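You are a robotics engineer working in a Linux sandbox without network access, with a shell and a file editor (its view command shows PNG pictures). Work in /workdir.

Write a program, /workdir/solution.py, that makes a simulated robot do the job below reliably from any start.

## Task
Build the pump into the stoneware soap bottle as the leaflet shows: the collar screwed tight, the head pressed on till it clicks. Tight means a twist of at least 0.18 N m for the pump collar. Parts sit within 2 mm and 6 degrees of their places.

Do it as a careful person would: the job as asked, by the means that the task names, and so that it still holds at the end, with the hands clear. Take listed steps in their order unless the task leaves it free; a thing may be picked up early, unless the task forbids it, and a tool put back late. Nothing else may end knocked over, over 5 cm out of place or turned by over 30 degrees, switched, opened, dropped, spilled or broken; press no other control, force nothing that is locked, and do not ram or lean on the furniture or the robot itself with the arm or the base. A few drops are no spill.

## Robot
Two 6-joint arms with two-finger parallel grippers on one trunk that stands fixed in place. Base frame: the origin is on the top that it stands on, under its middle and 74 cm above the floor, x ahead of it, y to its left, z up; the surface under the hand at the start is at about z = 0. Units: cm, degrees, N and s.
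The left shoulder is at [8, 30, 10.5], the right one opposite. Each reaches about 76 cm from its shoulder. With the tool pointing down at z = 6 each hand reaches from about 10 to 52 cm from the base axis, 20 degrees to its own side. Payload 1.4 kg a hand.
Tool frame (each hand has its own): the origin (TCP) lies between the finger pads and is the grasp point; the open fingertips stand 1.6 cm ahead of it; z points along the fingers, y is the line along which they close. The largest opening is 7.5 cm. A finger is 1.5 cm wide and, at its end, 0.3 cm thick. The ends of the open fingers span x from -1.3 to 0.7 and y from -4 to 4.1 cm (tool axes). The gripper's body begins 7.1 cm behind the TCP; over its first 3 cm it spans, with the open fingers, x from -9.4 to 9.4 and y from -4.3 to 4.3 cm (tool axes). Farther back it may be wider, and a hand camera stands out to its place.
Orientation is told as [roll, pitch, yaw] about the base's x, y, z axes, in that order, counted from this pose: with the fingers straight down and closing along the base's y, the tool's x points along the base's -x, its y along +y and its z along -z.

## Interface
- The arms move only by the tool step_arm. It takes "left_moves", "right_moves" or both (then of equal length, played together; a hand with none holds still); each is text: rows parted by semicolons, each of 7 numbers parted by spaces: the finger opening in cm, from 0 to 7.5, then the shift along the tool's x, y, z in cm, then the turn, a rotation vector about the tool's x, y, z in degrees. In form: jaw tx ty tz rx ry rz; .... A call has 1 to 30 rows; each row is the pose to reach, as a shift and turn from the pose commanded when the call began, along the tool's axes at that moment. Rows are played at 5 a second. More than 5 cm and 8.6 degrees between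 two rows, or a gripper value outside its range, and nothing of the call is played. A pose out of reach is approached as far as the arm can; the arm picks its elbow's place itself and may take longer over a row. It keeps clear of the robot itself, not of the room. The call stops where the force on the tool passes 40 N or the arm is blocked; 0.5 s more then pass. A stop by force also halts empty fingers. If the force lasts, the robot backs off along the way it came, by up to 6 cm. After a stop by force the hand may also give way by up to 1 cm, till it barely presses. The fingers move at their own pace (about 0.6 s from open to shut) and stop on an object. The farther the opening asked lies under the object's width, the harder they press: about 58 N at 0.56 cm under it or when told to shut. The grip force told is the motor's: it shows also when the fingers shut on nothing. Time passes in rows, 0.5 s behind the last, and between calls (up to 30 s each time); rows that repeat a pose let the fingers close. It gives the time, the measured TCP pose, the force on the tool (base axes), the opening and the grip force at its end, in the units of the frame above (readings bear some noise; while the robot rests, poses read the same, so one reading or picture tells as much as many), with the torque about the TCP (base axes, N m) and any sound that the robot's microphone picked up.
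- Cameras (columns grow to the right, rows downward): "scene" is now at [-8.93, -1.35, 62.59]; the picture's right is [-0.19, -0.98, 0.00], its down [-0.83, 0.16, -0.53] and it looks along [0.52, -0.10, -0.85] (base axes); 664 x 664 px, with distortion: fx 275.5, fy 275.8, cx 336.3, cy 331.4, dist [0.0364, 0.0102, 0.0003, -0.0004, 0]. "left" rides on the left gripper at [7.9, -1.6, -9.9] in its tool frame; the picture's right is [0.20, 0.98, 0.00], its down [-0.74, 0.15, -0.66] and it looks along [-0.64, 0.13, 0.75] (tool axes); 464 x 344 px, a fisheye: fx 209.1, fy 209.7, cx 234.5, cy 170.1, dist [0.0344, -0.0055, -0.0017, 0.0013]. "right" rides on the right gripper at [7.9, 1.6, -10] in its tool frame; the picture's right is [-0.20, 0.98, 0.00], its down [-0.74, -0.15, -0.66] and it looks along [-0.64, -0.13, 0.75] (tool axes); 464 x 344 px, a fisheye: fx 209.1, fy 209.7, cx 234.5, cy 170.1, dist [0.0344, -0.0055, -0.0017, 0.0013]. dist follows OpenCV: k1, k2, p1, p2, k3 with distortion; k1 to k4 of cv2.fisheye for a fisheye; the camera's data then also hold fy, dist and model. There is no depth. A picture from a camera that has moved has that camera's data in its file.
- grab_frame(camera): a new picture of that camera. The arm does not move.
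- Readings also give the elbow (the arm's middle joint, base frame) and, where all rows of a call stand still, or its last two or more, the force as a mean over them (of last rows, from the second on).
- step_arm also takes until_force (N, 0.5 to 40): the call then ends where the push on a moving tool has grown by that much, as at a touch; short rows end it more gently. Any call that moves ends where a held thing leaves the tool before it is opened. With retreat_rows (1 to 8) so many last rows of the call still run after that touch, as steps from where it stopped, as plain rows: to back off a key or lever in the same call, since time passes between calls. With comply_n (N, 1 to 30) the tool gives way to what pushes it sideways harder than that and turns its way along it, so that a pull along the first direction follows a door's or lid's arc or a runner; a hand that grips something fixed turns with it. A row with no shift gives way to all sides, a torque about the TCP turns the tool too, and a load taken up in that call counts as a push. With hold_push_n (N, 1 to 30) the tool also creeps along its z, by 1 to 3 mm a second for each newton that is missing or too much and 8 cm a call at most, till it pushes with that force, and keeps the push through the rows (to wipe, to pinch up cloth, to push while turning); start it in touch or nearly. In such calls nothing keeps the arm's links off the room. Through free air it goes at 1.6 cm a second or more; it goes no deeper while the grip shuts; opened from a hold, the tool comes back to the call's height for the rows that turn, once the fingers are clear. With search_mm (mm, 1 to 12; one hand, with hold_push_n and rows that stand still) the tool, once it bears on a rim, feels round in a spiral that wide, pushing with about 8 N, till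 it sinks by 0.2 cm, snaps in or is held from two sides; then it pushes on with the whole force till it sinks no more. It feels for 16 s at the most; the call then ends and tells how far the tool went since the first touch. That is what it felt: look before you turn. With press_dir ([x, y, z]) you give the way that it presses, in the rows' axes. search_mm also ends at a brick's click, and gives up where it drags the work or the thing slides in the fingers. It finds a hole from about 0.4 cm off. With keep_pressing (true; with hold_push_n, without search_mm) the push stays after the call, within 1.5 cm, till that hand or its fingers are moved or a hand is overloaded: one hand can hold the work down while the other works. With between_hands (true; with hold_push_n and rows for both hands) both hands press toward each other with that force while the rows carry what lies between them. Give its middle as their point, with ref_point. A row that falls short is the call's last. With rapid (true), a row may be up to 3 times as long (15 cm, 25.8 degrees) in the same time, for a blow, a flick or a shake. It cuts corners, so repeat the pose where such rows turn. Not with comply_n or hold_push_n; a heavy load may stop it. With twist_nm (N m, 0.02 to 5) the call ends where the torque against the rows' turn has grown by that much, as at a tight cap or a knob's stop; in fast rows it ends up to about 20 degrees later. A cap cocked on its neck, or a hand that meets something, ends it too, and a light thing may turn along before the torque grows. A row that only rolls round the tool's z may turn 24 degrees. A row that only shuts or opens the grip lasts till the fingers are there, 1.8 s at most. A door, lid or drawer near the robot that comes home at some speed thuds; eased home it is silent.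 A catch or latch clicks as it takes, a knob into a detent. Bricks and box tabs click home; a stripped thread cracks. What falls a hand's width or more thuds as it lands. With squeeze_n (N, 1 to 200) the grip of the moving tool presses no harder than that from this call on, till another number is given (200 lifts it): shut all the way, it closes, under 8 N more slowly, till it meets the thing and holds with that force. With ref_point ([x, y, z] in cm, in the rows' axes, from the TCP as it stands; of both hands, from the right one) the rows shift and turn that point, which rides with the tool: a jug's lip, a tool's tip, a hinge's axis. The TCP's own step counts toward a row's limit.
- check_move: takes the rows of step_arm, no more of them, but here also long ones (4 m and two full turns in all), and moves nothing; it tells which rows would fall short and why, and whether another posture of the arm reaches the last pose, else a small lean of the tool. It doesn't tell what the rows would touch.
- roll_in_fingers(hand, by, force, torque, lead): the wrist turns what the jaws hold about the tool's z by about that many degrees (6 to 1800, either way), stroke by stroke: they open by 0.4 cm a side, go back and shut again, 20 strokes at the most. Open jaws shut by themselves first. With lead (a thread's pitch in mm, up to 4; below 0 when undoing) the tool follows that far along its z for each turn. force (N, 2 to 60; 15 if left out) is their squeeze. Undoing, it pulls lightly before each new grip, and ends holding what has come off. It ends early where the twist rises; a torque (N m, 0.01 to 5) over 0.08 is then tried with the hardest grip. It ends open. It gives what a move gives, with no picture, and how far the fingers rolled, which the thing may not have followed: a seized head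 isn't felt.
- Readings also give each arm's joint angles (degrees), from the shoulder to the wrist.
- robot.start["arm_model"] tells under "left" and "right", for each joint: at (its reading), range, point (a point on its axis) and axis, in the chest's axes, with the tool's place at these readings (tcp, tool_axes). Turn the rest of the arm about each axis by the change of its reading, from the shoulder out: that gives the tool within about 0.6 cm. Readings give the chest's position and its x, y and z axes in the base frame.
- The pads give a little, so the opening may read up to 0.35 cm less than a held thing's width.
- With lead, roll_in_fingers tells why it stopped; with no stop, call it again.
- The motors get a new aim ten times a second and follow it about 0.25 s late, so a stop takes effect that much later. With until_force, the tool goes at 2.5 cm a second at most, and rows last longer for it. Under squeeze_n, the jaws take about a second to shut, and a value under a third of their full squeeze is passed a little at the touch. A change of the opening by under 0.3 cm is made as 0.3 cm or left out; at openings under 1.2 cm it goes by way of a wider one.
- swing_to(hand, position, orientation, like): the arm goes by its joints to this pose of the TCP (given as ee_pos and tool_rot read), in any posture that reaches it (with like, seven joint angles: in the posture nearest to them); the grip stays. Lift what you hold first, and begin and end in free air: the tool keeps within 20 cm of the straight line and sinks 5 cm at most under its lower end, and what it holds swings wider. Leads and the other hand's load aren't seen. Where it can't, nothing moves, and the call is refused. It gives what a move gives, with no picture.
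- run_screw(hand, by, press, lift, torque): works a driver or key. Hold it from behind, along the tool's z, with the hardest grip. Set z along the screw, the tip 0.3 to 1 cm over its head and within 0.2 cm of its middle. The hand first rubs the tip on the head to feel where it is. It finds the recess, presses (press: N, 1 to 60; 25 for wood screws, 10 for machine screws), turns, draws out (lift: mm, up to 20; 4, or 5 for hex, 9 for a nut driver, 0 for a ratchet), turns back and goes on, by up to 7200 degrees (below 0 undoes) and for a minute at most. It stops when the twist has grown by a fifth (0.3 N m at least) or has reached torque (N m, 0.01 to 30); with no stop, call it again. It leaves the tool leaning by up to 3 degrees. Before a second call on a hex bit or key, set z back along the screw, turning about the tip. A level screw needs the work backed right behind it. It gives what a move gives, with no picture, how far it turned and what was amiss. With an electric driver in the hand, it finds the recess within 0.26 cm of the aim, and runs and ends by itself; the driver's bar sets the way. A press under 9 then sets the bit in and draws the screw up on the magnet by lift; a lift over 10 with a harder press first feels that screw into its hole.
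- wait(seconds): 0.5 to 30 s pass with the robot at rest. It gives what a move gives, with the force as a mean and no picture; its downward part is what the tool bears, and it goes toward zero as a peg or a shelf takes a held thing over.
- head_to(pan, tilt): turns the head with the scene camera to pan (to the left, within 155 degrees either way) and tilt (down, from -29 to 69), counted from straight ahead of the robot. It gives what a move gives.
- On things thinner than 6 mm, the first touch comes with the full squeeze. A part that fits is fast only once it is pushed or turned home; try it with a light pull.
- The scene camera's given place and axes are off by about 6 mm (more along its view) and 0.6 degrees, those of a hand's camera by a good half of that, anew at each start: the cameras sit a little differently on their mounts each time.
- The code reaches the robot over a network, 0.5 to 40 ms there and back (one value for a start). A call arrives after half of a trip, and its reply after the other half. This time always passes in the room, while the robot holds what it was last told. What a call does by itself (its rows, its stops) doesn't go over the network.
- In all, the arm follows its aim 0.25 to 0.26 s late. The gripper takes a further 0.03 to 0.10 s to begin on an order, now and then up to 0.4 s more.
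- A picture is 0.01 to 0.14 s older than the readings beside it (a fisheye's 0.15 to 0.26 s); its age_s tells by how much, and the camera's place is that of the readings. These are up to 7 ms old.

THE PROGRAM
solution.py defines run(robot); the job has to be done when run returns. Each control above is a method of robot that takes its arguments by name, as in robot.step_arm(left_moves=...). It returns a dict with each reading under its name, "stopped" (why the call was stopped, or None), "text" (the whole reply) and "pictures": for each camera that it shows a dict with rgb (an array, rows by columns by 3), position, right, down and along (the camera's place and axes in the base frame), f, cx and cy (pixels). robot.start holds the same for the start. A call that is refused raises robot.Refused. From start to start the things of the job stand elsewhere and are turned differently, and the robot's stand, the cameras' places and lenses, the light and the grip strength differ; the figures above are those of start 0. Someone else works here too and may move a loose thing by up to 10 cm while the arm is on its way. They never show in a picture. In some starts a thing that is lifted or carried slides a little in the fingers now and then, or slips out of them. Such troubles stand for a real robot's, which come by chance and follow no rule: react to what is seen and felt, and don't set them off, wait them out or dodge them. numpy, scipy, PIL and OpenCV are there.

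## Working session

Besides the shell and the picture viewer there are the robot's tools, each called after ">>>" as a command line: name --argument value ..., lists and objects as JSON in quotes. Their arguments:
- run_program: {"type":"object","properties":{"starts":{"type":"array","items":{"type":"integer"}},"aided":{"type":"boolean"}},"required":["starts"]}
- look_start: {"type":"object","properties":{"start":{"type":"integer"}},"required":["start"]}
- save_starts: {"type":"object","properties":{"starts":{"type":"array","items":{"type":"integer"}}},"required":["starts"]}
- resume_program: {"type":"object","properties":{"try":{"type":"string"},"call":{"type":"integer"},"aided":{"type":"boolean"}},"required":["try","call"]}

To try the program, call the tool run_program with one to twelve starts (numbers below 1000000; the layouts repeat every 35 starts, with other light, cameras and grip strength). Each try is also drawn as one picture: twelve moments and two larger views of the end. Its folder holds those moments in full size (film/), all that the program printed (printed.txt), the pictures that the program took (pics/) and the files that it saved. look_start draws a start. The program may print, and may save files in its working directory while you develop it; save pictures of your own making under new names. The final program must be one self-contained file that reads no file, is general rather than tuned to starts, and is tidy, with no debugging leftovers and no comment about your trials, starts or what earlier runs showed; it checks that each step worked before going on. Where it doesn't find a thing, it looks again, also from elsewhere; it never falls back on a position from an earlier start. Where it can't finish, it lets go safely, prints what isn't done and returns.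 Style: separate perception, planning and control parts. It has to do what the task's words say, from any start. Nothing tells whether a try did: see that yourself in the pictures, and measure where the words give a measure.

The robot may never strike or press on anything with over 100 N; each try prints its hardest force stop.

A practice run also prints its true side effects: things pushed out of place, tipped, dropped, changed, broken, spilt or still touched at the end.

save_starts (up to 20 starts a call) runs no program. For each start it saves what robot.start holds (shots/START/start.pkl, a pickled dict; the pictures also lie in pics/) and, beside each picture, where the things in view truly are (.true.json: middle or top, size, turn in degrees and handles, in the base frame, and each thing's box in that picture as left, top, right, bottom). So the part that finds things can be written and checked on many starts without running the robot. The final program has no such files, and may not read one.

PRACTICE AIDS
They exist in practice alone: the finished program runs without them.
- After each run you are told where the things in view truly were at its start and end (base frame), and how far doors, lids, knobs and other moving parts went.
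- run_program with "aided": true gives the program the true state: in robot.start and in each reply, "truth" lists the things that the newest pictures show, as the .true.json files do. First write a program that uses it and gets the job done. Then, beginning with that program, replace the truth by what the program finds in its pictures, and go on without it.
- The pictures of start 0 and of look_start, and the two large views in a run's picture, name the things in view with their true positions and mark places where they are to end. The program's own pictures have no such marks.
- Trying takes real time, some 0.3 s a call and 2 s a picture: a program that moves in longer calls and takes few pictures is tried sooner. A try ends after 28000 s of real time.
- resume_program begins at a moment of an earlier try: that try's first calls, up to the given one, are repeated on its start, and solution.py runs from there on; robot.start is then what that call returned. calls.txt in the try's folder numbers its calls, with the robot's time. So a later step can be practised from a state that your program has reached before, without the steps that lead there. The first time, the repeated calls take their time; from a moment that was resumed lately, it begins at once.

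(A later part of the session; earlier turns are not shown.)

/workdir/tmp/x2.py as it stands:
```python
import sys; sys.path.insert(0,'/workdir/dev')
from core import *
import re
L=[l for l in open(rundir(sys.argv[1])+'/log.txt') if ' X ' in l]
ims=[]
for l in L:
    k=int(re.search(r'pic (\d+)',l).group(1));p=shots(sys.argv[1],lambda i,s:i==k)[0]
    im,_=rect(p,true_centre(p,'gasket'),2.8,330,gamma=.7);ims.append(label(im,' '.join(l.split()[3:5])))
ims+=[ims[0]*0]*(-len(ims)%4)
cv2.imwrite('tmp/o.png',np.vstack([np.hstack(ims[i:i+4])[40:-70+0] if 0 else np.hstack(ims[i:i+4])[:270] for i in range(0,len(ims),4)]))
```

```bash
cd /workdir && cat src/44_grasps.py src/70_job.py
```

```text
# ======================================================================================
# PLANNING 2: the steps of the leaflet, and how to take hold of each part for them
# ======================================================================================

PAD = np.array([0.05, 0, 1.0])  # the middle of a fingertip
PAD_CORNERS = np.array([[0.65, 0, 1.6], [-0.55, 0, 1.6]])


def backed(tool, distance):
    return tool @ pose([0, 0, -distance])


class Pinch:
    """A grip across a part at some height on it. The fingers come from its top (or from its
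    bottom) and reach past that height by `overhang`."""

    def __init__(self, height, width, overhang, squeeze, from_below=False):
        self.point, self.width, self.overhang, self.squeeze = UP * height, width, overhang, squeeze
        self.frame = pose(self.point, rot_x(180 * from_below))

    def hold(self, spin, lean):
        """The tool's pose in the part's frame."""
        axes = tool_axes(spin, lean)
        down = -axes[2]
        pad = PAD + UP * max(0, 0.6 - 0.36 * self.width)
        pad = pad + down * (((PAD_CORNERS - pad) @ down).max() - self.overhang)
        return self.frame @ pose(-axes @ pad, axes)


class Step:
    """A part's way into the bottle. Heights are those of its origin over the bottle's foot.

    pinches: the grips for putting it in, the best first; spare: a grip that leaves room for those.
    guide: the thing that it is lined up with. gates: where it is lined up on the way down, as
    (height, point of the part to centre, tolerance). rim: where it meets a tight opening, if any."""

    def __init__(self, kind, pinches, spare, guide, gates, rim, release, seat):
        self.kind, self.name, self.pinches, self.pinch, self.spare = kind, kind.name, pinches, pinches[0], spare
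        self.guide, self.gates, self.rim, self.release, self.seat = guide, gates, rim, release, seat


HOVER = 0.5  # a part is lined up this far over a tight opening
STEPS = [
    Step(GASKET, [Pinch(0.14, 2.92, 0.38, 3), Pinch(0.14, 2.92, 0.07, 4)], Pinch(0.14, 2.92, 0.38, 3, True), "bottle",
         [(11.7, 0, 0.3), (10.76, 0, 0.08)], None, 10.76, 10.43),
    Step(BARREL, [Pinch(9.85, 2.9, 0.55, 15)], Pinch(7.2, 2.14, 0.8, 15, True), "bottle",
         [(12.3, 0, 0.4), (5.5, 5.5, 0.15), (3.8, 6.6, 0.15)], None, 2.2, 1.0),
    Step(BALL, [Pinch(0, 1.2, 0.4, 6)], Pinch(0, 1.2, 0.3, 6, True), "barrel",
         [(13.5, 0, 0.4), (12.5, 0, 0.2)], None, 12.5, 7.6),
    Step(SPRING, [Pinch(1.7, 1.45, 0.55, 4)], Pinch(0.45, 1.45, 0.5, 4, True), "barrel",
         [(13.2, 0, 0.35)], (11.79, 0, 0.07), 11.0, 8.3),
    Step(PISTON, [Pinch(3.0, 0.98, 0.8, 10)], Pinch(0.45, 1.49, 0.5, 10, True), "barrel",
         [(13.2, 0, 0.35)], (11.79, 0, 0.06), 10.75, 10.45),
    Step(COLLAR, [Pinch(1.6, 3.76, 0.85, 20)], Pinch(0.6, 3.76, 0.6, 20, True), "piston",
         [(15.3, 0, 0.35), (13.0, 2.3, 0.3)], (11.75, 2.3, 0.06), 10.7, 10.14),
    Step(HEAD, [Pinch(1.6, 2.56, 0.6, 20)], Pinch(0.42, 1.7, 0.45, 20, True), "piston",
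         [(15.4, 0, 0.3)], (14.0, 0, 0.06), 13.0, 13.0)]
COLLAR_TIGHT, THREAD_PITCH = 9.22, 0.3
BODY_PINCH = Pinch(6, 5.8, 0.6, 28)

Way = namedtuple("Way", "cost hand pinch hold opening rise")
Handover = namedtuple("Handover", "cost pinch hold place")
Strokes = namedtuple("Strokes", "cost hand lean spin angle")


class Grasps:
    """Chooses hand, direction and lean of a grip so that both ends of a carry are within reach."""

    SPINS, LEANS = np.arange(0, 360, 15), np.arange(-120, 121, 7.5)

    def __init__(self, planner):
        self.planner, self.room, self.arms = planner, planner.room, planner.arms

    def strain(self, hand, tools, gap, skip=(), need=0.35):
        """How awkward the worst of these poses is; infinite if one can't be taken."""
        postures = [self.planner.joints(hand, tool, 3) for tool in tools]
        if any(q is None for q in postures):
            return np.inf
        worst = 0
        for q in postures:
            room = self.planner.clearance(hand, q, gap, skip, others=(), loaded=False)
            if room < need:
                return np.inf
            worst = max(worst, max(0, 12 - self.planner.margin(hand, q)) / 6 + max(0, -42 - q[2]) / 8
                        + 4 * max(0, need + 0.35 - room) + self.planner.crowding(hand, q))
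        return worst

    @staticmethod
    def fits(hand, kind, pinch, hold):
        """Whether the fingers can shut on a part without meeting it anywhere else."""
        part = Thing(kind, inverse(hold))
        return apply(part.pose, pinch.point)[2] < 1.55 and all((part.distance(spheres[:, :3]) - spheres[:, 3]).min() > least for spheres, least in
                   ((gripper_spheres(hand, pinch.width), -0.06), (gripper_spheres(hand, pinch.width + 1.2), 0.25)))

    def taking(self, hand, thing, pinch, hold, cost=0):
        """The way to take a part with this hold, or None. From its side the grip may be a shallower one."""
        return (self._taking(hand, thing, pinch, hold, cost)
                or abs(hold[2, 2]) < 0.5 and self._taking(hand, thing, pinch, backed(hold, 0.22), cost + 1) or None)

    def _taking(self, hand, thing, pinch, hold, cost):
        tool = thing.pose @ hold
        if tool[2, 2] > -0.4 or self.planner.joints(hand, tool, 3) is None or not self.fits(hand, thing.kind, pinch, hold):
            return None
        top = apply(thing.pose, thing.kind.shell)[:, 2].max()
        rise = max(2.2, top - apply(tool, PAD_CORNERS)[:, 2].min() + 1.2)
        cost += abs(tool[2, 1]) * 4 + angle_between(tool[:3, 2], -UP) / 90
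        for spare, narrow in ((1.3, 0), (0.8, 1.0)):
            opening = pinch.width + spare
            spheres = gripper_spheres(hand, opening)
            if (thing.distance(apply(shifted(tool, UP * 0.25 * rise), spheres[:, :3])) - spheres[:, 3]).min() < 0.1:
                continue
            strain = self.strain(hand, [shifted(tool, UP * rise * share) for share in (0, 0.4, 1)], opening, [thing])
            if strain < np.inf:
                return Way(cost + strain + narrow, hand, pinch, hold, opening, rise)
        return None

    def fitting(self, hand, step, hold):
        """The least strain of bringing a part held thus into the bottle, and the part's turn for it."""
        foot = self.room.things["bottle"].position
        heights = step.release + 0.7, step.gates[0][0] + 1.5
        return min((self.strain(hand, [pose(foot + UP * z, rot_z(spin)) @ hold for z in heights],
                                step.pinch.width + 1, [self.room.things[step.name]]), spin)
                   for spin in self.SPINS - heading(-hold[:3, 1]) + 90)

    def _fittings(self, hand, step, pinch):
        return {lean: self.fitting(hand, step, pinch.hold(0, lean))[0] if abs(lean) <= 90 else np.inf
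                for lean in self.LEANS}

    def way(self, step, thing):
        """The best way to take a loose part: straight into the bottle if it can, else by a handover."""
        best = None
        for pinch in step.pinches:
            for hand in SIDE:
                for (lean, strain), spin in itertools.product(self._fittings(hand, step, pinch).items(), self.SPINS):
                    way = strain < np.inf and self.taking(hand, thing, pinch, pinch.hold(spin, lean), strain)
                    if way and (best is None or way.cost < best.cost):
                        best = way
            if best and best.cost < 5.5:
                return best
        spares = [self.taking(hand, thing, pinch, pinch.hold(spin, lean), 3 if pinch is step.spare else 6)
                  for hand, pinch, lean, spin in itertools.product(SIDE, (step.spare, *step.pinches), self.LEANS, self.SPINS)]
        for way in sorted(filter(None, spares), key=lambda way: way.cost)[:12]:
            if best and best.cost < way.cost:
                break
            plan = self.handover(step, way.hand, way.pinch, way.hold)
            if plan and (best is None or way.cost + plan.cost < best.cost):
                best = way._replace(cost=way.cost + plan.cost)
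                if plan.cost < 2.5:
                    break
        return best

    def handover(self, step, giver, grip, hold):
        """How the other hand can take a part over in the air, with the other of its two pinches; or None."""
        taker, pinch = OTHER[giver], step.pinch if grip is step.spare else step.spare
        fittings = dict.fromkeys(self.LEANS, 0) if pinch is step.spare else self._fittings(taker, step, pinch)

        def gripper(hand, tool, gap):
            spheres = gripper_spheres(hand, gap)
            return np.column_stack([apply(tool, spheres[:, :3]), 1.25 * spheres[:, 3]])

        giving, options = np.vstack([gripper(giver, hold, grip.width + gap) for gap in (0, 0.8)]), []
        for lean, spin in itertools.product(self.LEANS, self.SPINS):
            new = pinch.hold(spin, lean)
            if fittings[lean] < np.inf and self.fits(taker, step.kind, pinch, new):
                apart = min(spheres_apart(giving, gripper(taker, new, pinch.width + gap)) for gap in (0, 1.2))
                if apart > 0.15:
                    options.append((fittings[lean] + 6 * max(0, 0.55 - apart), new))
        options, best, random = sorted(options, key=lambda option: option[0])[:40], None, self.planner.random
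        held = [self.room.things[step.name]]
        for _ in range(2500 if options else 0):
            axes = tool_axes(random.uniform(0, 360), random.uniform(0, 100)) @ rot_z(random.uniform(0, 360))
            tool = pose(random.uniform([20, -14, 10], [40, 14, 24]), axes)
            if self.planner.joints(giver, tool, 8) is None:
                continue
            place, giving = tool @ inverse(hold), None
            for cost, new in (options[i] for i in random.permutation(len(options))[:12]):
                cost += tool[2, 3] / 25
                if best and cost > best.cost or self.planner.joints(taker, place @ new, 8) is None:
                    continue
                giving = self.strain(giver, [tool, backed(tool, 4)], grip.width, held, 3) if giving is None else giving
                cost += giving + self.strain(taker, [place @ new, backed(place @ new, 4)], pinch.width + 1, held, 3)
                if cost < (best.cost if best else np.inf) and self._arms_apart({giver: tool, taker: place @ new}):
                    best = Handover(cost, pinch, new, place)
            if best and best.cost < options[0][0] + 0.9:
                break
        return best

    def _arms_apart(self, tools):
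        a, b = (self.arms[hand].figure(self.planner.joints(hand, tool)) for hand, tool in tools.items())
        return min(spheres_apart(a.links, b.spheres), spheres_apart(b.links, a.spheres)) > 2.5

    def setting_down(self, hand, thing):
        """The tool's pose that has a held part on a free spot of the board, upright if it can stand."""
        random, best = self.planner.random, (np.inf, None)
        for attempt in range(600):
            lie = rot_y(90) @ rot_z(random.uniform(0, 360)) if thing.kind is BARREL or attempt > 300 else np.eye(3)
            at = pose(apply(self.room.board.pose, random.uniform(-1, 1, 3) * [9, 15, 0]), rot_z(random.uniform(0, 360)) @ lie)
            tool = at @ inverse(thing.seat)
            points = np.vstack([apply(at, thing.kind.shell), apply(tool, PAD_CORNERS)])
            lift = UP * (BOARD_TOP + 0.1 - points[:, 2].min())
            if min(other.distance(points + lift).min() for other in self.room.obstacles([thing])) > 3:
                cost = self.strain(hand, [shifted(tool, lift + UP * z) for z in (0, 4)], self.arms[hand].gap + 1, [thing], 0.3)
                best = min(best, (cost, shifted(tool, lift)), key=lambda option: option[0])
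            if best[0] < 1.5 + attempt / 60:
                break
        return best[1]

    def _collar_grips(self, hand, step, lean):
        """For each direction from which a hand can grip the collar: the strain and the joint angles."""
        collar, table = self.room.things[step.name], {}
        for spin in self.SPINS:
            tool = pose(collar.position) @ step.pinch.hold(spin, lean)
            low = shifted(tool, UP * (COLLAR_TIGHT - apply(inverse(self.room.things["bottle"].pose), collar.position)[2]))
            strain = self.strain(hand, [low, backed(tool, 4)], step.pinch.width + 1.3, need=0.3)
            if strain < np.inf:
                table[spin] = strain, self.planner.joints(hand, tool, -5)
        return table

    def _strokes(self, hand, step, lean, longest):
        table = self._collar_grips(hand, step, lean)
        for spin, (worst, here) in table.items():
            for angle in range(15, longest + 1, 15):
                strain, there = table.get((spin - angle) % 360, (np.inf, here + 99))
                if np.abs(there - here).max() > 40:
                    break
                worst, here = max(worst, strain), there
                yield Strokes(worst + 2 * longest / angle, hand, lean, spin, angle)

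    def spinning(self, step):
        """The best way to run the collar down from above, in long strokes; or None."""
        plans = [plan for hand in SIDE for lean in self.LEANS[abs(self.LEANS) < 50]
                 for plan in self._strokes(hand, step, lean, 120)]
        return min(plans, key=lambda plan: plan.cost + abs(plan.lean) / 15, default=None)

    def tightening(self, step):
        """Short strokes for one hand, and the pose in which the other holds the bottle against them; or None."""
        foot, collar = self.room.things["bottle"].position, self.room.things[step.name].position
        best = np.inf, None
        for hand, holder in OTHER.items():
            holds = []
            for height, lean, spin in itertools.product((5.5, 7.0), np.arange(-85, 86, 10), self.SPINS):
                axes = tool_axes(spin, lean)
                tool = pose(foot + UP * height - axes @ PAD, axes)
                strain = self.strain(holder, [tool, backed(tool, 5)], 7.5, need=0.45)
                if strain < np.inf:
                    spheres = self.arms[holder].figure(self.planner.joints(holder, tool), 7.0).spheres
                    holds.append((strain, tool, spheres[spheres[:, 3] > 0.3]))
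            holds.sort(key=lambda hold: hold[0])
            plans = [plan for lean in np.arange(-80, 81, 10) for plan in self._strokes(hand, step, lean, 30)]
            for plan in sorted(plans):
                if not holds or plan.cost + holds[0][0] > best[0]:
                    break
                tools = [pose(collar) @ step.pinch.hold(plan.spin - turn, plan.lean) for turn in (0, plan.angle)]
                swept = np.vstack([self.arms[hand].figure(self.planner.joints(hand, tool, -5), 5).spheres
                                   for tool in (*tools, *[backed(tool, 4) for tool in tools])])
                for strain, tool, spheres in holds:
                    if plan.cost + strain > best[0]:
                        break
                    apart = spheres_apart(swept, spheres)
                    cost = plan.cost + strain + 2 * max(0, 2.2 - apart)
                    if apart > 1.2 and cost < best[0]:
                        best = cost, (plan, tool)
        return best[1]


# ======================================================================================
# THE JOB: the leaflet's steps in their order, each checked and tried again if it failed
# ======================================================================================


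class Job:
    ATTEMPTS = 8
    HEAD_TURNS = [(0, 58), (15, 50), (-15, 50), (0, 66)]

    def __init__(self, robot):
        self.link = Link(robot)
        self.arms, self.eyes = self.link.arms, Eyes(self.link)
        self.room = self.finder = self.worker = None
        self.to_do = [step.name for step in STEPS]

    def _scene_pictures(self):
        """The first picture of the scene camera, then new ones with the head turned."""
        yield self.link.robot.start["pictures"]["scene"]
        for pan, tilt in self.HEAD_TURNS:
            self.link.call("head_to", pan=pan, tilt=tilt)
            yield self.link.call("grab_frame", camera="scene")["pictures"]["scene"]

    def get_bearings(self):
        """Finds the board, the leaflet and the bottle."""
        for data in self._scene_pictures():
            picture = Picture(data)
            picture.screens = [arm.standing for arm in self.arms.values()]
            board = self.eyes.find_board(picture)
            if board:
                self.room = self.eyes.room = Room(board)
                self.finder, picture = Finder(self.eyes), self.eyes.develop("scene", data)
                self.finder.find_leaflet(picture)
                if self.finder.find(BOTTLE, [picture]):
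                    self.worker = Screwer(self.link, self.eyes, self.finder)
                    return
        raise Trouble("the board with the bottle is not to be seen")

    def _insist(self, move, *arguments):
        """Tries a move again if the bottle was moved meanwhile; tells whether it was made."""
        for _ in range(2):
            try:
                move(*arguments)
                return True
            except Slipped:
                raise
            except Trouble as trouble:
                print(trouble)
        return False

    def park(self):
        for arm in self.arms.values():
            self._insist(self.worker.park, arm)

    def survey(self, arm):
        """Pictures of a hand's side of the table from several directions."""
        pictures = [self.eyes.look(arm.hand) for q in survey_postures(self.worker.planner, arm.hand, 3)
                    if self._insist(self.worker.travel, arm, q)]
        self._insist(self.worker.park, arm)
        return pictures

    def take_stock(self, pictures):
        """Finds the parts in these pictures. The gasket and the ball are first taken to be on their pegs."""
        things = self.room.things
        for name in self.to_do:
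            things.pop(name, None)
        for kind in PEG_SEATS:
            self.room.expect_on_peg(kind)
        for kind in LOOKS:
            if kind.name not in things:
                self.finder.find(kind, pictures)

    def prepare(self):
        """Learns how the arms differ from their readings, and where the parts are."""
        for hand, arm in self.arms.items():
            self.eyes.learn_fingers(self.eyes.develop(hand, self.link.robot.start["pictures"][hand]))
            arm.recount()
        self.park()
        for hand, arm in self.arms.items():
            self.eyes.learn_fingers(self.eyes.look(hand))
            arm.fingers(1.4)
            self.eyes.learn_fingers(self.eyes.look(hand))
        self.take_stock([self.eyes.look("scene")])
        pictures = [picture for arm in self.arms.values() for picture in self.survey(arm)]
        self.take_stock([self.eyes.look("scene"), *pictures])

    def search(self, step, pictures):
        """Looks for a part with the scene camera, then with each hand's."""
        self.park()
        pictures = [self.eyes.look("scene"), *pictures]
        for arm in (None, *self.arms.values()):
            pictures += self.survey(arm) if arm else []
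            if self.finder.find(step.kind, pictures):
                return
        if step.kind not in PEG_SEATS:
            raise Lost(f"the {step.name} is not to be found")
        self.room.expect_on_peg(step.kind)

    def holding(self):
        return next((arm for arm in self.arms.values() if arm.held), None)

    def check(self, step, arm):
        """Makes sure that a part which was let go over the bottle sits in its place."""
        part, bottle = self.room.things[step.name], self.room.things["bottle"]
        part.ride(bottle)
        seat = pose(UP * step.seat, rot_between(part.seat[:3, 2], UP) @ part.seat[:3, :3])
        part.home, part.seat, part.play = seat, seat, spread([0.05, 0.05, 0.04], [0.3, 0.3, 0])
        self.room.built.append(step.name)
        try:
            if step.kind in (BALL, SPRING):
                self.worker.look_inside(arm, step)
            else:
                self.worker.look_at_seat(arm, step)
        except Trouble:
            self.room.built.remove(step.name)
            raise

    def free_hands(self):
        for arm in sorted(self.arms.values(), key=lambda arm: arm is self.room.steadied):
            arm.relax()
            if arm.held is None and arm.jaw < 0.5:
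                arm.fingers(arm.gap + 1.2, 200, 4)
            self.worker.withdraw(arm)
        self.room.steadied = None

    def recover(self, step, trouble):
        """Gets the hands clear after a trouble, and forgets what has turned out wrong."""
        self.free_hands()
        part = self.room.things.get(step.name)
        if isinstance(trouble, Slipped) and np.linalg.norm((part.position - self.worker.mouth(step))[:2]) < 1.2:
            self.check(step, trouble.arm)
        elif isinstance(trouble, (Slipped, Lost)):
            self.room.things.pop(step.name, None)
        elif isinstance(trouble, BottleLost):
            self.park()
            self.finder.bottle_has_moved()

    def build(self, step):
        trouble, disproofs = None, []
        for _ in range(self.ATTEMPTS):
            try:
                if trouble:
                    self.recover(step, trouble)
                if step.name not in self.room.things:
                    self.search(step, disproofs)
                if step.name not in self.room.built:
                    arm = self.worker.ready(self.holding() or self.worker.take(step), step)
                    self.worker.put_in(arm, step)
                    self.check(step, arm)
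                if step.kind is COLLAR:
                    self.worker.screw(step)
                self.to_do.remove(step.name)
                return
            except Trouble as error:
                print(error)
                trouble = error
                disproofs = disproofs[-2:] + error.pictures if isinstance(error, Lost) else []
        raise Trouble(f"the {step.name} could not be fitted")

    def clear_away(self):
        """Puts down what is still held and takes the hands away."""
        try:
            self.free_hands()
            if self.holding():
                self._insist(self.worker.set_down, self.holding())
        except Slipped as trouble:
            print(trouble)
        self.park()

    def run(self):
        try:
            self.get_bearings()
            self.prepare()
            for step in STEPS:
                self.build(step)
        except Trouble as trouble:
            print(trouble)
        if self.worker:
            self.clear_away()
        print("Not done: " + ", ".join(self.to_do) if self.to_do else "The pump is built.")


def run(robot):
    Job(robot).run()
```

```bash
cd /workdir && cat src/40_planning.py src/42_survey.py src/50_control.py
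```

```text
# ======================================================================================
# PLANNING 1: what is in the way, routes round it, and places to look from
# ======================================================================================


class Room:
    """All that is known to stand on the table."""

    FLOOR_ALLOWANCE = 0.3  # the fingers may come this much nearer to what things rest on

    def __init__(self, board):
        self.board = board
        self.fixtures = [Thing(kind, board.pose @ pose([*at, BOARD_TOP]), spread(0, 0)) for kind, at in FIXTURES]
        self.things = {}
        self.built, self.steadied = ["bottle"], None
        self.leaflet = board.pose @ pose([17.5, 0, 0], rot_y(20))

    def expect_on_peg(self, kind):
        self.things[kind.name] = Thing(kind, pose(apply(self.board.pose, PEG_SEATS[kind])))

    def obstacles(self, skip=()):
        return [thing for thing in (*self.fixtures, *self.things.values()) if thing not in skip]

    def floor(self, points):
        """Height of the board or the table under these points."""
        return BOARD_TOP * (np.abs(apply(inverse(self.board.pose), points)[..., :2]) < BOARD_HALF).all(-1)

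    def clearance(self, spheres, skip=()):
        centres, radii = spheres[:, :3], spheres[:, 3]
        gaps = np.minimum(centres[:, 2], self.board.distance(centres)) + self.FLOOR_ALLOWANCE
        gaps = np.minimum(gaps, -apply(inverse(self.leaflet), centres)[:, 0])
        gaps = np.minimum(gaps, np.hypot(centres[:, 0], centres[:, 1]) - 5.5)
        gaps = np.minimum(gaps, np.maximum(47 - np.abs(centres[:, 1]), centres[:, 2] - 28))
        foot = np.hypot(centres[:, 0] - 6, np.abs(centres[:, 1]) - 30)
        gaps = np.minimum(gaps, np.maximum(foot - 7.5, centres[:, 2] - 15))
        least = (gaps - radii).min()
        for thing in self.obstacles(skip):
            middle = apply(thing.pose, thing.kind.middle)
            near = np.linalg.norm(centres - middle, axis=1) - radii - thing.kind.radius < min(least, 4)
            if near.any():
                least = min(least, (thing.distance(centres[near]) - radii[near]).min())
        return min(least, 4)


def spheres_apart(a, b):
    return (cdist(a[:, :3], b[:, :3]) - a[:, 3:] - b[:, 3]).min()


class Planner:
    """Finds postures and routes. Joint angles here are true ones, not readings."""

    def __init__(self, room, arms):
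        self.room, self.arms = room, arms
        self.random = np.random.default_rng(0)

    def margin(self, hand, q):
        """Degrees to the nearest end of a joint's range."""
        return -99.0 if q is None else joint_margin(q - self.arms[hand].calibration.values[12:18])

    def joints(self, hand, tool, margin=2.0):
        q = backward(hand, inverse(self.arms[hand].base) @ tool)
        return q if self.margin(hand, q) >= margin else None

    def clearance(self, hand, q, gap=None, skip=(), others=None, loaded=True):
        """The least distance of an arm from anything; others are figures in place of the other arm."""
        arm = self.arms[hand]
        figure = arm.figure(q, gap, loaded)
        least = min(self.room.clearance(figure.spheres, (arm.held, *skip)),
                    spheres_apart(figure.spheres[:-len(figure.links)], figure.upper_arm[:-1]))
        for other in [self.arms[OTHER[hand]].standing] if others is None else others:
            if least > 0:
                least = min(least, spheres_apart(figure.spheres, np.vstack([other.spheres, other.upper_arm])) - 0.8)
        return least

    def crowding(self, hand, q):
        """A cost for coming near anything with more than the fingertips."""
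        arm = self.arms[hand]
        spheres = Figure(hand, arm.base, q, 3).spheres
        return max(0, 1.8 - self.room.clearance(spheres[spheres[:, 3] > 0.7], [arm.held]))

    def route(self, hand, goal, need=2.0):
        """Joint angles to pass on the way to goal, or None. Near its ends a route may be as tight as they are."""
        start = self.arms[hand].angles

        def lowest(q):
            spheres = self.arms[hand].figure(q).spheres
            return (spheres[:, 2] - spheres[:, 3]).min()

        ends = np.array([start, goal])
        tight = np.array([min(self.clearance(hand, end), need) - 0.25 for end in ends])
        low = np.array([lowest(end) - 0.5 for end in ends])

        def roomy(q):
            away = sweep(q - ends)
            return (lowest(q) >= min(3.2 * need, *(low + 0.12 * away))
                    and self.clearance(hand, q) >= min(need, *(tight + 0.06 * away)))

        def open_way(a, b):
            shares = np.linspace(0, 1, int(sweep(b - a) / 2.0) + 3)[1:-1]
            return all(roomy(a + share * (b - a)) for share in self.random.permutation(shares))

        if open_way(start, goal):
            return [goal]
        trees = [[start]], [[goal]]
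        for attempt in range(400):
            share = np.clip(self.random.uniform(-0.3, 1.3), 0, 1)
            scatter = self.random.uniform(0.2, 1) * min(28, 7 + attempt / 5)
            via = start + (goal - start) * share + scatter * (self.random.normal(size=6) - [0, 0.8, 0.8, 0, 0, 0])
            if self.margin(hand, via) < 3 or not roomy(via):
                continue
            ways = []
            for tree in trees:
                near = [tree[0], *sorted(tree[1:], key=lambda way: np.abs(way[-1] - via).sum())[:2]]
                way = next((way + [via] for way in near if open_way(way[-1], via)), None)
                if way:
                    tree.append(way)
                    ways.append(way)
            if len(ways) == 2:
                return ways[0][1:] + ways[1][-2::-1]
        return None

    def _posture_looking(self, hand, eye, target):
        """A random posture with the camera at eye and the target in the free part of its picture."""
        mount = self.arms[hand].calibration.mount
        ray = mount[:3, :3] @ rot_y(self.random.uniform(-28, 28)) @ rot_x(self.random.uniform(8, 28)) @ UP
        sight = unit(target - eye)
        turn = rot(sight * self.random.uniform(-180, 180)) @ rot_between(ray, sight)
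        return self.joints(hand, pose(eye - turn @ mount[:3, 3], turn), 4)

    def lookouts(self, hand, target, distances, elevations, need=1.5, count=25, tries=1500, avoid=None):
        """Up to count postures, each with its camera's place, that look at a target. They keep
        clear of the other arm: as it stands, or else in all the figures given."""
        found = []
        for _ in range(tries):
            way = rot_z(self.random.uniform(-180, 180)) @ rot_y(-self.random.uniform(*elevations))
            eye = target + way[:, 0] * self.random.uniform(*distances)
            q = self._posture_looking(hand, eye, target)
            if q is not None and q[2] > -48 and self.clearance(hand, q, others=avoid) >= need:
                found.append((q, eye))
                if len(found) == count:
                    break
        return found

    def view(self, hand, q, points, screens=()):
        """Which points the camera of a hand in this posture would show."""
        figure = self.arms[hand].figure(q)
        camera = figure.tool @ self.arms[hand].calibration.mount
        rays = unit(apply(inverse(camera), points))
        seen = (np.abs(rays[:, 1]) < 0.66) & (rays[:, 2] > 0.55)
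        for screen in (figure, *screens):
            seen &= ~screen.hides(camera[:3, 3], points)
        return seen

    def post(self, hand, mouth, tall, figures):
        """A posture from which a hand watches, from the side, how the other one (in these figures)
        brings a part that tall to the mouth; or None."""
        worker = self.arms[OTHER[hand]]
        ring = mouth + np.array([rot_z(turn)[:, 0] * 0.9 + UP * z for turn in range(0, 360, 45)
                                 for z in (-0.5, 0, 0.6, 0.6 * tall)])
        own = unit(((figures[-1].tool @ worker.calibration.mount)[:3, 3] - mouth) * [1, 1, 0])

        def worth(spot):
            q, eye = spot
            sight = unit(eye - mouth)
            return ((0.2 + abs(np.cross(own, sight)[2])) * (1 - sight[2] ** 2) / max(11, np.linalg.norm(eye - mouth))
                    * self.view(hand, q, ring, figures[-1:]).mean() ** 3 / (1 + sweep(q - self.arms[hand].angles) / 400))

        spots = self.lookouts(hand, mouth + UP * tall / 4, (9 + tall / 2, 15 + tall / 2), (10, 45), 2.2, 30, 2500, figures)
        spots += self.lookouts(hand, mouth + UP * tall / 4, (15, 26), (10, 60), 2.2, 31 - len(spots), 1500, figures)
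        return max(spots, key=worth)[0] if spots else None

    def rest(self, hand):
        return self.joints(hand, pose([27, 31 * SIDE[hand], 19], tool_axes(-12 * SIDE[hand], 22)), -10)


def survey_postures(planner, hand, count):
    """Postures from which a hand's camera shows its side of the table from several directions."""
    room, arm = planner.room, planner.arms[hand]
    grid = np.stack(np.meshgrid(np.arange(-22, 18, 3.0), SIDE[hand] * np.arange(-8, 29, 3.0), [1.5]), -1)
    spots = apply(room.board.pose, grid.reshape(-1, 3))
    options = []
    for _ in range(10):
        for spot in planner.random.permutation(spots)[:14]:
            for q, eye in planner.lookouts(hand, spot, (19, 28), (45, 85), need=3.5, count=1, tries=25):
                figure = arm.figure(q, 1.0)
                if figure.tool[2, 3] < 9:
                    continue
                rays = (spots - eye) @ (figure.tool @ arm.calibration.mount)[:3, :3]
                seen = (np.abs(unit(rays)[:, 1]) < 0.66) & (unit(rays)[:, 2] > 0.55) & ~figure.hides(eye, spots)
                for thing in room.obstacles():
                    seen &= ~thing.hides(eye, spots + UP)
                options.append((q, seen * np.minimum(1, (eye[2] * 24 / (rays ** 2).sum(1))), unit(eye - spots)))
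        if len(options) > 70:
            break
    chosen, covered = [], np.zeros(len(spots))

    def gain(option):
        novelty = np.min([np.ones(len(spots))] + [np.maximum(np.linalg.norm(option[2] - old[2], axis=1) / 0.5,
                                                             old[1] == 0) for old in chosen], axis=0)
        return option[1] * novelty

    while options and len(chosen) < count:
        best = options.pop(int(np.argmax([gain(option) @ np.exp(-covered) for option in options])))
        covered += gain(best)
        chosen.append(best)
    order = [arm.angles]
    while chosen:
        order.append(chosen.pop(int(np.argmin([np.abs(option[0] - order[-1]).max() for option in chosen])))[0])
    return order[1:]


# ======================================================================================
# CONTROL: moving soft arms with sticky joints to where they are wanted
# ======================================================================================


PUSH = np.array([0, 0, -1.0, 0, 0, 0])  # a wrench of one newton downwards


class Trouble(Exception):
    """A step did not work."""


class Slipped(Trouble):
    """A held part has left an arm's fingers."""

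    def __init__(self, message, arm):
        super().__init__(message)
        self.arm = arm


class BottleLost(Trouble):
    """The bottle is not where it was thought to be."""


class Lost(Trouble):
    """A part is not where it was thought to be, as some pictures show."""

    def __init__(self, message, pictures=()):
        super().__init__(message)
        self.pictures = list(pictures)


def excess(error):
    """How far a weighed error of the tool goes beyond its tolerances (1 is just within): across, upright, turned."""
    return np.array([np.linalg.norm(error[:2]), abs(error[2]), np.linalg.norm(error[3:])])


class Arm(Body):
    """One arm. It keeps count of the pose commanded, since the robot's rows are relative to it."""

    FRICTION = np.array([0.35, 0.3, 0.4, 0.6, 0.65, 0.62])  # degrees by which an unloaded joint trails
    LOAD_FRICTION = 0.14  # the share of a joint's torque that is lost as well
    JERK = np.array([0.11, 0.14, 0.16, 0.14, 0.15, 0.17])  # scatter of a small step, degrees

    def __init__(self, link, hand, start):
        self.link, self.hand = link, hand
        self.calibration = Calibration(hand, self._joints_in(start))
        self.drag = np.zeros((2, 6))  # learnt: how much more each joint trails, forwards and backwards
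        self.command, self.jaw = None, 7.5
        self.held, self.pinch, self.truing = None, None, np.eye(4)
        self.note(start)

    def _joints_in(self, reply):
        """The joint angles of a reply, refined by the TCP's place, which is told more finely."""
        side = SIDE[self.hand]
        q = (np.delete(reply[self.hand + "_joint angles"], 2) - [0, 0, 90, 0, 90, 0]) * [-side, 1, 1, 1, side, -side]
        points, axes, tool = chain(self.hand, q)
        rates = twists_about(axes, points, tool[:3, 3])[:3]
        miss = reply[self.hand + "_ee_pos"] - tool[:3, 3]
        return q + rates.T @ np.linalg.solve(rates @ rates.T + 0.05 * np.eye(3), miss)

    def note(self, reply):
        self.reading = self._joints_in(reply)
        self.gap = reply[self.hand + "_finger_gap"]
        self.force = np.array(reply[self.hand + "_contact_force"])
        self.moment = np.array(reply[self.hand + "_moment"])
        if self.command is None:
            self.command, self.counted = self.reading, False
        self.update()

    def update(self):
        self.lag = self.command - self.reading
        self.base = self.truing @ self.calibration.base
        self.angles = self.reading + self.calibration.errors(self.reading, self.lag)
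        self.standing = self.figure(self.angles)
        self.tool = self.seat = self.standing.tool

    def true_to(self, tool=None):
        """Takes the tool to be where a picture has just shown it; with None, forgets that."""
        self.truing = np.eye(4) if tool is None else tool @ inverse(self.tool) @ self.truing
        self.update()

    def figure(self, q, gap=None, loaded=True):
        load = None
        if loaded and self.held is not None:
            shell = apply(self.held.seat, self.held.kind.shell)
            load = np.pad(shell, ((0, 0), (0, 1)), constant_values=0.1)
        return Figure(self.hand, self.base, q, self.gap if gap is None else gap, load)

    def recount(self):
        """In free air: gives the arm an absolute command, so that the count is right again."""
        tool = forward(self.hand, self.reading)
        turn = Rotation.from_matrix(tool[:3, :3] @ TOOL_DOWN).as_euler("xyz", degrees=True)
        self.command, self.counted = self.reading, True
        if self.link.call("swing_to", hand=self.hand, position=tool[:3, 3].tolist(), orientation=turn.tolist()) is None:
            self.counted = False

    def play(self, commands, **options):
        """Plays joint commands as rows; tells whether all of them were played."""
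        rows = []
        for command in commands:
            last = rows[-1] if rows else self.command
            step = difference(forward(self.hand, command), forward(self.hand, last))
            count = int(max(np.linalg.norm(step[:3]) / 3.6, np.linalg.norm(step[3:]) / 7.2)) + 1
            rows += list(np.linspace(last, command, count + 1)[1:])
        for first in range(0, len(rows), 30):
            back = inverse(forward(self.hand, self.command))
            steps = [back @ forward(self.hand, row) for row in rows[first:first + 30]]
            text = ";".join(" ".join(f"{v:.4f}" for v in (self.jaw, *t[:3, 3], *rotvec(t))) for t in steps)
            before, self.command = self.command, rows[first:first + 30][-1]
            reply = self.link.call("step_arm", **{self.hand + "_moves": text}, **options)
            if reply is None:
                self.command = before
                self.update()
                return False
            cut_short = reply["stopped"] or "out of reach" in reply["text"]
            if cut_short:
                self.command = None
                self.note(reply)
            if self.held and (self.gap < self.pinch.width - 0.7 or "left the tool" in (reply["stopped"] or "")):
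                raise Slipped(f"the {self.release().kind.name} slipped out of the fingers", self)
            if cut_short:
                return False
        return True

    def hold(self, thing, pinch):
        thing.ride(self)
        self.held, self.pinch = thing, pinch

    def release(self):
        thing, self.held = self.held, None
        thing.ride(None)
        return thing

    def trail(self, angles, way):
        """By how many degrees the joints trail their command when they turn these ways (+1, 0, -1)."""
        load = np.abs(weight_torques(self.hand, angles)) * self.LOAD_FRICTION / STIFFNESS
        return way * (self.FRICTION + load + np.where(way > 0, *self.drag))

    def _learn(self, way, start):
        """After a free move: joints that followed show their friction, those that stuck a lower bound of it."""
        excess = way * (self.lag - self.trail(self.angles, way))
        followed = way * (self.reading - start) > 0.12
        change = np.where(followed, 0.25 * np.clip(excess, -0.4, 0.4), 0.3 * np.clip(excess, 0, 0.4))
        self.drag = np.clip(self.drag + change * np.array([way > 0, way < 0]), -0.3, 0.7)

    def _command_for(self, angles, lag):
        reading = angles - self.calibration.errors(angles - self.calibration.values[12:18], lag)
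        return np.clip(reading + lag, JOINT_LOW, JOINT_HIGH)

    def effort(self, angles, wrench):
        """How far the commands must lead for the tool to exert this force (N) and torque (N m)."""
        points, axes, tool = chain(self.hand, angles)
        return twists_about(axes, points, tool[:3, 3]).T @ (wrench / np.repeat([100 * RAD, 1], 3)) / STIFFNESS

    def follow(self, path, pace=2.5, hold=1, wrench=None, **options):
        """Moves through joint angles, pace cm a row, each joint led by as much as it trails."""
        commands, last, lag, start = [], self.angles, self.lag, self.reading
        for angles in path:
            count = int(sweep(angles - last) / 1.75 / pace) + 1
            for point in np.linspace(last, angles, count + 1)[1:]:
                low, high = self.trail(point, -np.ones(6)), self.trail(point, np.ones(6))
                lag = np.clip(lag + 8 * (angles - last) / count, low, high)
                commands.append(self._command_for(point, lag + (0 if wrench is None else self.effort(point, wrench))))
            last = angles
        done = self.play(commands + commands[-1:] * hold, **options)
        if done and wrench is None:
            self._learn((np.abs(self.reading - start) > 2) * (1 * (lag == high) - (lag == low)), start)
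        return done

    def press(self, wrench, rows=3):
        """Builds up a force on what the tool touches, without moving."""
        lead = self.effort(self.angles, wrench)
        return self.play([self.command + lead * min(1, (k + 1) / rows) for k in range(rows + 1)])

    def relax(self):
        """Takes the force off."""
        return self.play([self.command - self.lag * share for share in (0.35, 0.7, 1, 1)])

    def line(self, target, pace=0.8, **options):
        """Moves the tool along a straight line."""
        start, back = self.tool, inverse(self.base)
        way = difference(target, start)
        count = int(max(np.linalg.norm(way[:3]) / 0.5, np.linalg.norm(way[3:]) / 4) / max(1, pace / 0.5)) + 1
        path = [backward(self.hand, back @ moved(start, way * k / count)) for k in range(1, count + 1)]
        return all(q is not None for q in path) and self.follow(path, pace=max(pace, 1.5), **options)

    def rates(self, point):
        """How a point of the tool moves, and the tool turns, for one degree of each joint."""
        points, axes, _ = chain(self.hand, self.angles)
        return twists_about(axes @ self.base[:3, :3].T, apply(self.base, points), point)

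    def shift(self, step, run_up=0.0, free=True):
        """Turns some joints by step and lets the others rest. A stuck joint can't make a very
        small step, so it may first go back by run_up."""
        way, start = np.sign(step), self.reading
        lag = np.where(way == 0, np.clip(self.lag, -0.3 * self.FRICTION, 0.3 * self.FRICTION), self.trail(self.angles, way))
        goal = self._command_for(self.angles + step, lag)
        short = np.abs(step) < run_up
        back = goal - short * (step + way * run_up + self.trail(self.angles, way) - self.trail(self.angles, -way))
        done = self.play([back, back, goal, goal, goal][2 * np.array_equal(back, goal):])
        if done and free:
            self._learn(way * ~short, start)
        return done

    def dip(self, depth):
        """Lowers the tool by the shoulder alone: its arc is nearly upright, and adds no scatter sideways."""
        return self.shift(np.eye(6)[1] * depth / -self.rates(self.position)[2, 1], free=depth < 0)

    def nudge(self, twist, point, gauge):
        """One small step that moves a point of the tool by twist. Every joint that breaks loose
        adds scatter, so it uses the set of joints that is expected to leave the least error."""
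        rates, wanted = gauge @ self.rates(point), gauge @ twist
        scatter = self.JERK ** 2 * (rates ** 2).sum(0) + 0.02
        best = np.inf, None
        for choice in range(1, 64):
            used = choice >> np.arange(6) & 1
            part = rates * used
            step = np.linalg.solve(part.T @ part + 0.05 * np.eye(6), part.T @ wanted)
            cost = ((part @ step - wanted) ** 2).sum() + scatter @ used + 0.05 * step @ step
            if cost < best[0]:
                best = cost, step
        return self.shift(best[1], run_up=0.3)

    def gauge(self, across, upright, turn):
        """Weighs an error of the tool against these tolerances; across is taken across the shoulder's arc."""
        arc = self.rates(self.position)[:3, 1]
        return block_diag(np.vstack([np.c_[np.eye(2), -arc[:2] / arc[2]] / across, UP / upright]), np.eye(3) / turn)

    def miss(self, target, point):
        """The twist that takes a point (in the tool's frame) to where target has it."""
        return np.r_[apply(target, point) - apply(self.tool, point), difference(target, self.tool)[3:]]

    def settle(self, target, point, gauge, tries=8):
        """Nudges the tool till it is at target as gauge counts."""
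        for _ in range(tries):
            twist = self.miss(target, point)
            errors = excess(gauge @ twist)
            turn_first = np.repeat([1, 4 if errors[2] > 1 else 1], 3)[:, None]
            if errors.max() < 1 or not self.nudge(twist, apply(self.tool, point), gauge * turn_first):
                break

    def fingers(self, opening, squeeze=None, rows=2):
        self.jaw = float(np.clip(opening, 0, 7.5))
        return self.play([self.command] * rows, **({} if squeeze is None else {"squeeze_n": squeeze}))


class Link:
    """The connection to the robot; it passes each reply's readings on to the arms."""

    def __init__(self, robot):
        self.robot = robot
        self.arms = {hand: Arm(self, hand, robot.start) for hand in SIDE}
        self.heard = ""

    def call(self, name, **arguments):
        """The reply, or None if the robot refused."""
        try:
            reply = getattr(self.robot, name)(**arguments)
        except self.robot.Refused:
            return None
        if "left_ee_pos" in reply:
            self.heard += reply["text"]
            for arm in self.arms.values():
                arm.note(reply)
        return reply
```

```bash
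cd /workdir && cat dev/harness.py dev/x2.py
```

```text
import pickle, time, traceback, os, io
np.set_printoptions(precision=2, suppress=True, linewidth=220)
NAMES = {'bottle': 'stoneware bottle', 'gasket': 'neck gasket', 'barrel': 'pump barrel', 'ball': 'valve ball', 'spring': 'pump spring',
         'piston': 'pump piston', 'collar': 'pump collar', 'head': 'pump head'}
KINDS = {k.name: k for k in (BOTTLE, GASKET, BARREL, BALL, SPRING, PISTON, COLLAR, HEAD)}
class Dev:
    truth = {}; shots = []; calls = 0; tag = None; t0 = time.time(); time = 0; worker = job = None; pictures = []; trace = []; fits = []; reply = None
_log = open('log.txt', 'w')
def log(*a): print('[%d %.0fs]' % (Dev.calls, Dev.time), *a, file=_log, flush=True)
_call = Link.call
def call(self, name, **kw):
    r = _call(self, name, **kw)
    if r is None: log('REFUSED', name, {k: v for k, v in kw.items() if 'moves' not in k}); return r
    Dev.calls += 1; Dev.time = r.get('time_s', Dev.time); Dev.reply = r
    for t in r.get('truth', []): Dev.truth[t['name']] = dict(t, call=Dev.calls)
    odd = [l for l in r['text'].split('\n') if l and not l.startswith(('time_s', 'left', 'right', 'chest', 'head pan')) or 'reach' in l]
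    if name != 'grab_frame':
        if r['stopped'] or odd: log('NOTE', name, r['stopped'], odd)
        Dev.trace.append((Dev.calls, name, {h: (a.command, a.reading, a.force, a.moment, a.gap) for h, a in self.arms.items()}))
    return r
Link.call = call
_develop = Eyes.develop
def develop(self, camera, data):
    p = _develop(self, camera, data)
    p.index = len(Dev.shots); Dev.pictures = Dev.pictures[-30:] + [p]
    Dev.shots.append(dict(camera=camera, data={k: v for k, v in data.items() if k != 'rgb'}, png=cv2.imencode('.png', data['rgb'][..., ::-1])[1], pose=p.pose, cov=p.cov, tag=Dev.tag, call=Dev.calls,
        arms={h: dict(base=a.base, angles=a.angles, gap=a.gap, reading=a.reading, lag=a.lag, mount=a.calibration.mount, held=a.held and a.held.kind.name, grasp=a.held and a.held.seat) for h, a in self.arms.items()},
        truth=dict(Dev.truth), board=self.room.board.pose, things={n: t.pose for n, t in self.room.things.items()}, built=list(self.room.built), support=self.room.board.support * self.room.board.points))
    return p
Eyes.develop = develop
def dump():
    pickle.dump(Dev.shots, open('shots.pkl', 'wb')); pickle.dump(dict(trace=Dev.trace, fits=Dev.fits), open('trace.pkl', 'wb'))
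    log('real %.0f s cpu %.0f s, %d calls, %d pictures' % (time.time() - Dev.t0, time.process_time(), Dev.calls, len(Dev.shots)))
def to_world(room):
    B = Dev.truth['blue work board']
    return room.board.pose @ inverse(pose([*B['centre'][:2], 0], rot_z(B['yaw'] + 90)))
def true_centre(room, name): return apply(to_world(room), Dev.truth[NAMES[name]]['centre'])
def rel(name):
    """true centre of a part relative to the bottle's foot"""
    if NAMES[name] not in Dev.truth: return ''
    T, B = Dev.truth[NAMES[name]], Dev.truth[NAMES['bottle']]
    return 'TRUE %s origin %s tilt %s yaw %s (call %d) bottle %s tilt %s yaw %s' % (name, np.array(T['centre']) - B['centre'] + [0, 0, 5.2 - KINDS[name].middle[2]], T['tilt'], T['yaw'], T.get('call', 0), B['centre'], B['tilt'], B['yaw'])
def err(t):
    W = Dev.worker
    if NAMES.get(t.kind.name) not in Dev.truth or 'blue work board' not in Dev.truth: return ''
    T = Dev.truth[NAMES[t.kind.name]]
    return 'err %s%s' % (apply(t.pose, t.kind.middle) - true_centre(Dev.job.room, t.kind.name), ' T%.0f' % T['tilt'] if T['tilt'] > 1 else '')
def note(what, *a):
    if what == 'measured':
        things, pictures = a
        Dev.fits.append(dict(things=[(t.kind.name, t.pose, t.cov) for t in things], pictures=[(p.index, p.pose) for p in pictures]))
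        log('  measured #%d pics' % (len(Dev.fits) - 1), [p.index for p in pictures], *['| %s %.2f/%d t%.1f %s' % (t.kind.name, t.support, t.points, angle_between(t.axis, UP), err(t)) for t in things])
    elif what in ('before grip', 'gripped', 'lifted'):
        step, arm, tool = a
        log(what, step.name, 'pad off', apply(arm.tool, PAD) - apply(tool, PAD), 'gap', arm.gap, 'q', arm.angles.round(0), 'lag', arm.lag)
    elif what == 'gate':
        step, arm, goal, off = a
        log(what, step.name, 'off', off, 'turn', difference(arm.tool, goal)[3:], 'gap', arm.gap, rel(step.name))
    elif what in ('dipped', 'stroke'):
        step, arm, *rest = a
        log(what, step.name, np.array(rest), 'lag', arm.lag, rel(step.name))
    elif what == 'way':
        step, way = a
        log('WAY', step.name, 'cost %.1f' % way.cost, way.hand, 'spare' if way.pinch is step.spare else step.pinches.index(way.pinch), 'lean %.0f' % angle_between(way.hold[:3, 2], -UP), 'open', way.opening, 'cpu %.0f' % time.process_time())
    elif what == 'found':
        name, m = a
        log('found', name, *(['NONE'] if m.pose is None else ['fit %.2f at' % m.fit, m.pose[:3, 3], 't%.0f' % angle_between(m.pose[:3, 2], UP), err(Thing(KINDS[name], m.pose))]))
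    elif what == 'rival':
        name, m, t = a
        log('  rival', name, 'score %.2f fit %.2f t%.0f -> t%.0f support %.2f' % (m.score, m.fit, angle_between(m.pose[:3, 2], UP), angle_between(t.axis, UP), t.support))
    elif what == 'seat':
        log('SEAT', a[0].name, np.array(a[1:]), rel(a[0].name))
    elif what == 'inside':
        log('inside', a[0].name, 'pic', len(Dev.shots) - 1, np.array(a[1:]), rel(a[0].name))
    elif what == 'tighten':
        turn, twist, other, arm, holder, start = a
        log('  tighten turn %.1f twist %.3f holder %.3f' % (turn, twist, other), 'read %.1f' % -difference(arm.tool, start)[5], 'F', arm.force, holder.force, 'M', arm.moment, holder.moment)
    elif what == 'tightening':
        log('TIGHTENING', a[0], a[1][:3, 3], a[1][:3, 2])
    else: log(what, *[round(x, 2) if isinstance(x, float) else x for x in a])
_print = print
def print(*a, **k):
    _print(*a, **k)
    if 'file' not in k: log('SAYS', *a)
_build = Job.build
def build(self, step):
    Dev.tag = step.name; Dev.worker = self.worker; checkpoint(step.name); _build(self, step)
Job.build = build
_screw = Screwer.screw
def screw(self, step):
    Dev.tag = 'screw'; checkpoint('screw'); _screw(self, step)
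Screwer.screw = screw
_tighten = Screwer.tighten
def tighten(self, step):
    Dev.tag = 'tighten'; checkpoint('tighten'); return _tighten(self, step)
Screwer.tighten = tighten
_survey = Job.survey
def survey(self, arm):
    tag, Dev.tag = Dev.tag, 'survey'; r = _survey(self, arm); Dev.tag = tag; return r
Job.survey = survey
def run(robot):
    try:
        if robot.start.get('time_s', 0) > 1:
            job = restore(robot, RESUME)
            try:
                for step in STEPS:
                    if step.name in job.to_do: job.build(step)
            except Trouble as trouble: print(trouble)
            job.clear_away(); print('to do', job.to_do)
        else:
            for t in robot.start.get('truth', []): Dev.truth[t['name']] = dict(t, call=0)
            Dev.job = Job(robot); Dev.job.run()
    except Exception:
        log(traceback.format_exc()); _print(traceback.format_exc()[-700:])
    finally:
        for n in KINDS: log('END', rel(n))
        dump()
SHARED = STEPS + [p for s in STEPS for p in (*s.pinches, s.spare)] + [BODY_PINCH]
class _P(pickle.Pickler):
    def persistent_id(s, o):
        if o is Dev.job.link.robot: return 'robot'
        if isinstance(o, (Step, Pinch)) and o in SHARED: return 'shared:%d' % SHARED.index(o)
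        if isinstance(o, Backdrop): return 'none'
        if isinstance(o, Kind) and o.name in KINDS: return 'kind:' + o.name
        if isinstance(o, type) or callable(o) and hasattr(o, '__code__'):
            if globals().get(o.__name__) is o: return 'global:' + o.__name__
def checkpoint(name):
    f = io.BytesIO(); _P(f).dump((Dev.job, Dev.truth, Dev.calls, Dev.time)); open('state_%d.pkl' % Dev.calls, 'wb').write(f.getvalue()); log('CHECKPOINT', name, Dev.calls)
def restore(robot, path):
    class U(pickle.Unpickler):
        def persistent_load(s, i): return robot if i == 'robot' else None if i == 'none' else SHARED[int(i[7:])] if i.startswith('shared:') else KINDS[i[5:]] if i.startswith('kind:') else globals()[i[7:]]
    Dev.job, Dev.truth, Dev.calls, Dev.time = U(open(path, 'rb')).load(); Dev.worker = Dev.job.worker; Dev.job.finder.latest = {}
    log('restored', Dev.time, robot.start.get('time_s'))
    return Dev.job

RESUME = '/workdir/runs/021_start19/state_36.pkl'
def run(robot):
    try:
        job = restore(robot, RESUME); W = job.worker; step = STEPS[0]; Dev.tag = 'x'
        arm = W.take(step); W.sight(arm, True); W.set_down(arm)
        thing = W.things['gasket']
        for lean, squeeze, depth in ((0, 4, 0.3), (15, 4, 0.3), (0, 10, 0.5), (-20, 4, 0.3), (53, 10, 0.3)):
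            W.examine(thing)
            pinch = step.pinches[1]
            opts = []
            for hand in SIDE:
                for spin in range(0, 360, 15):
                    tool = thing.pose @ pinch.hold(spin, lean)
                    s = W.grasps.strain(hand, [tool, shifted(tool, UP * 2.5)], 4.2, [thing], 0.1)
                    if s < np.inf: opts.append((s, hand, spin))
            if not opts: log('no option', lean); continue
            s, hand, spin = min(opts); arm = W.arms[hand]; other = W.other(arm); hold = pinch.hold(spin, lean)
            tool = thing.pose @ hold
            figs = [arm.figure(W.posture(arm, shifted(tool, UP * z)), 4.2) for z in (0, 3)]
            W.park(other)
            arm.fingers(4.2, 200); W.travel(arm, W.posture(arm, shifted(tool, UP * 2.5)))
            spots = W.planner.lookouts(other.hand, thing.position, (11, 18), (15, 35), 1.5, 30, 4000, figs)
            if spots:
                W.travel(other, max(spots, key=lambda sp: abs(unit(sp[1] - thing.position) @ tool[:3, 0]) + .3 * abs(unit(sp[1] - thing.position) @ tool[:3, 1]) - np.linalg.norm(sp[1] - thing.position) / 15)[0])
            W.finder.refine(thing, W.eyes.look(hand)); tool = thing.pose @ hold
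            def snap(what):
                W.eyes.look(other.hand); W.eyes.look(hand)
                log('X', lean, what, 'pic', len(Dev.shots) - 2, 'gap', arm.gap, 'corners z', apply(arm.tool, PAD_CORNERS)[:, 2] - BOARD_TOP, 'F', arm.force, 'lag', arm.lag, Dev.truth['neck gasket']['centre'], Dev.truth['neck gasket']['tilt'], Dev.truth['neck gasket']['size'])
            arm.line(shifted(tool, UP * 0.35)); arm.settle(tool, PAD, W.GRIP_GAUGE); snap('settled')
            arm.dip(depth); snap('dipped'); arm.relax()
            arm.fingers(0, squeeze, 8); snap('shut')
            arm.line(shifted(arm.tool, UP * 0.5)); snap('lifted')
            arm.dip(0.4); arm.fingers(4.2, 200, 4); arm.line(shifted(arm.tool, UP * 4))
    except Exception:
        log(traceback.format_exc()); _print(traceback.format_exc()[-700:])
    finally: dump()
```

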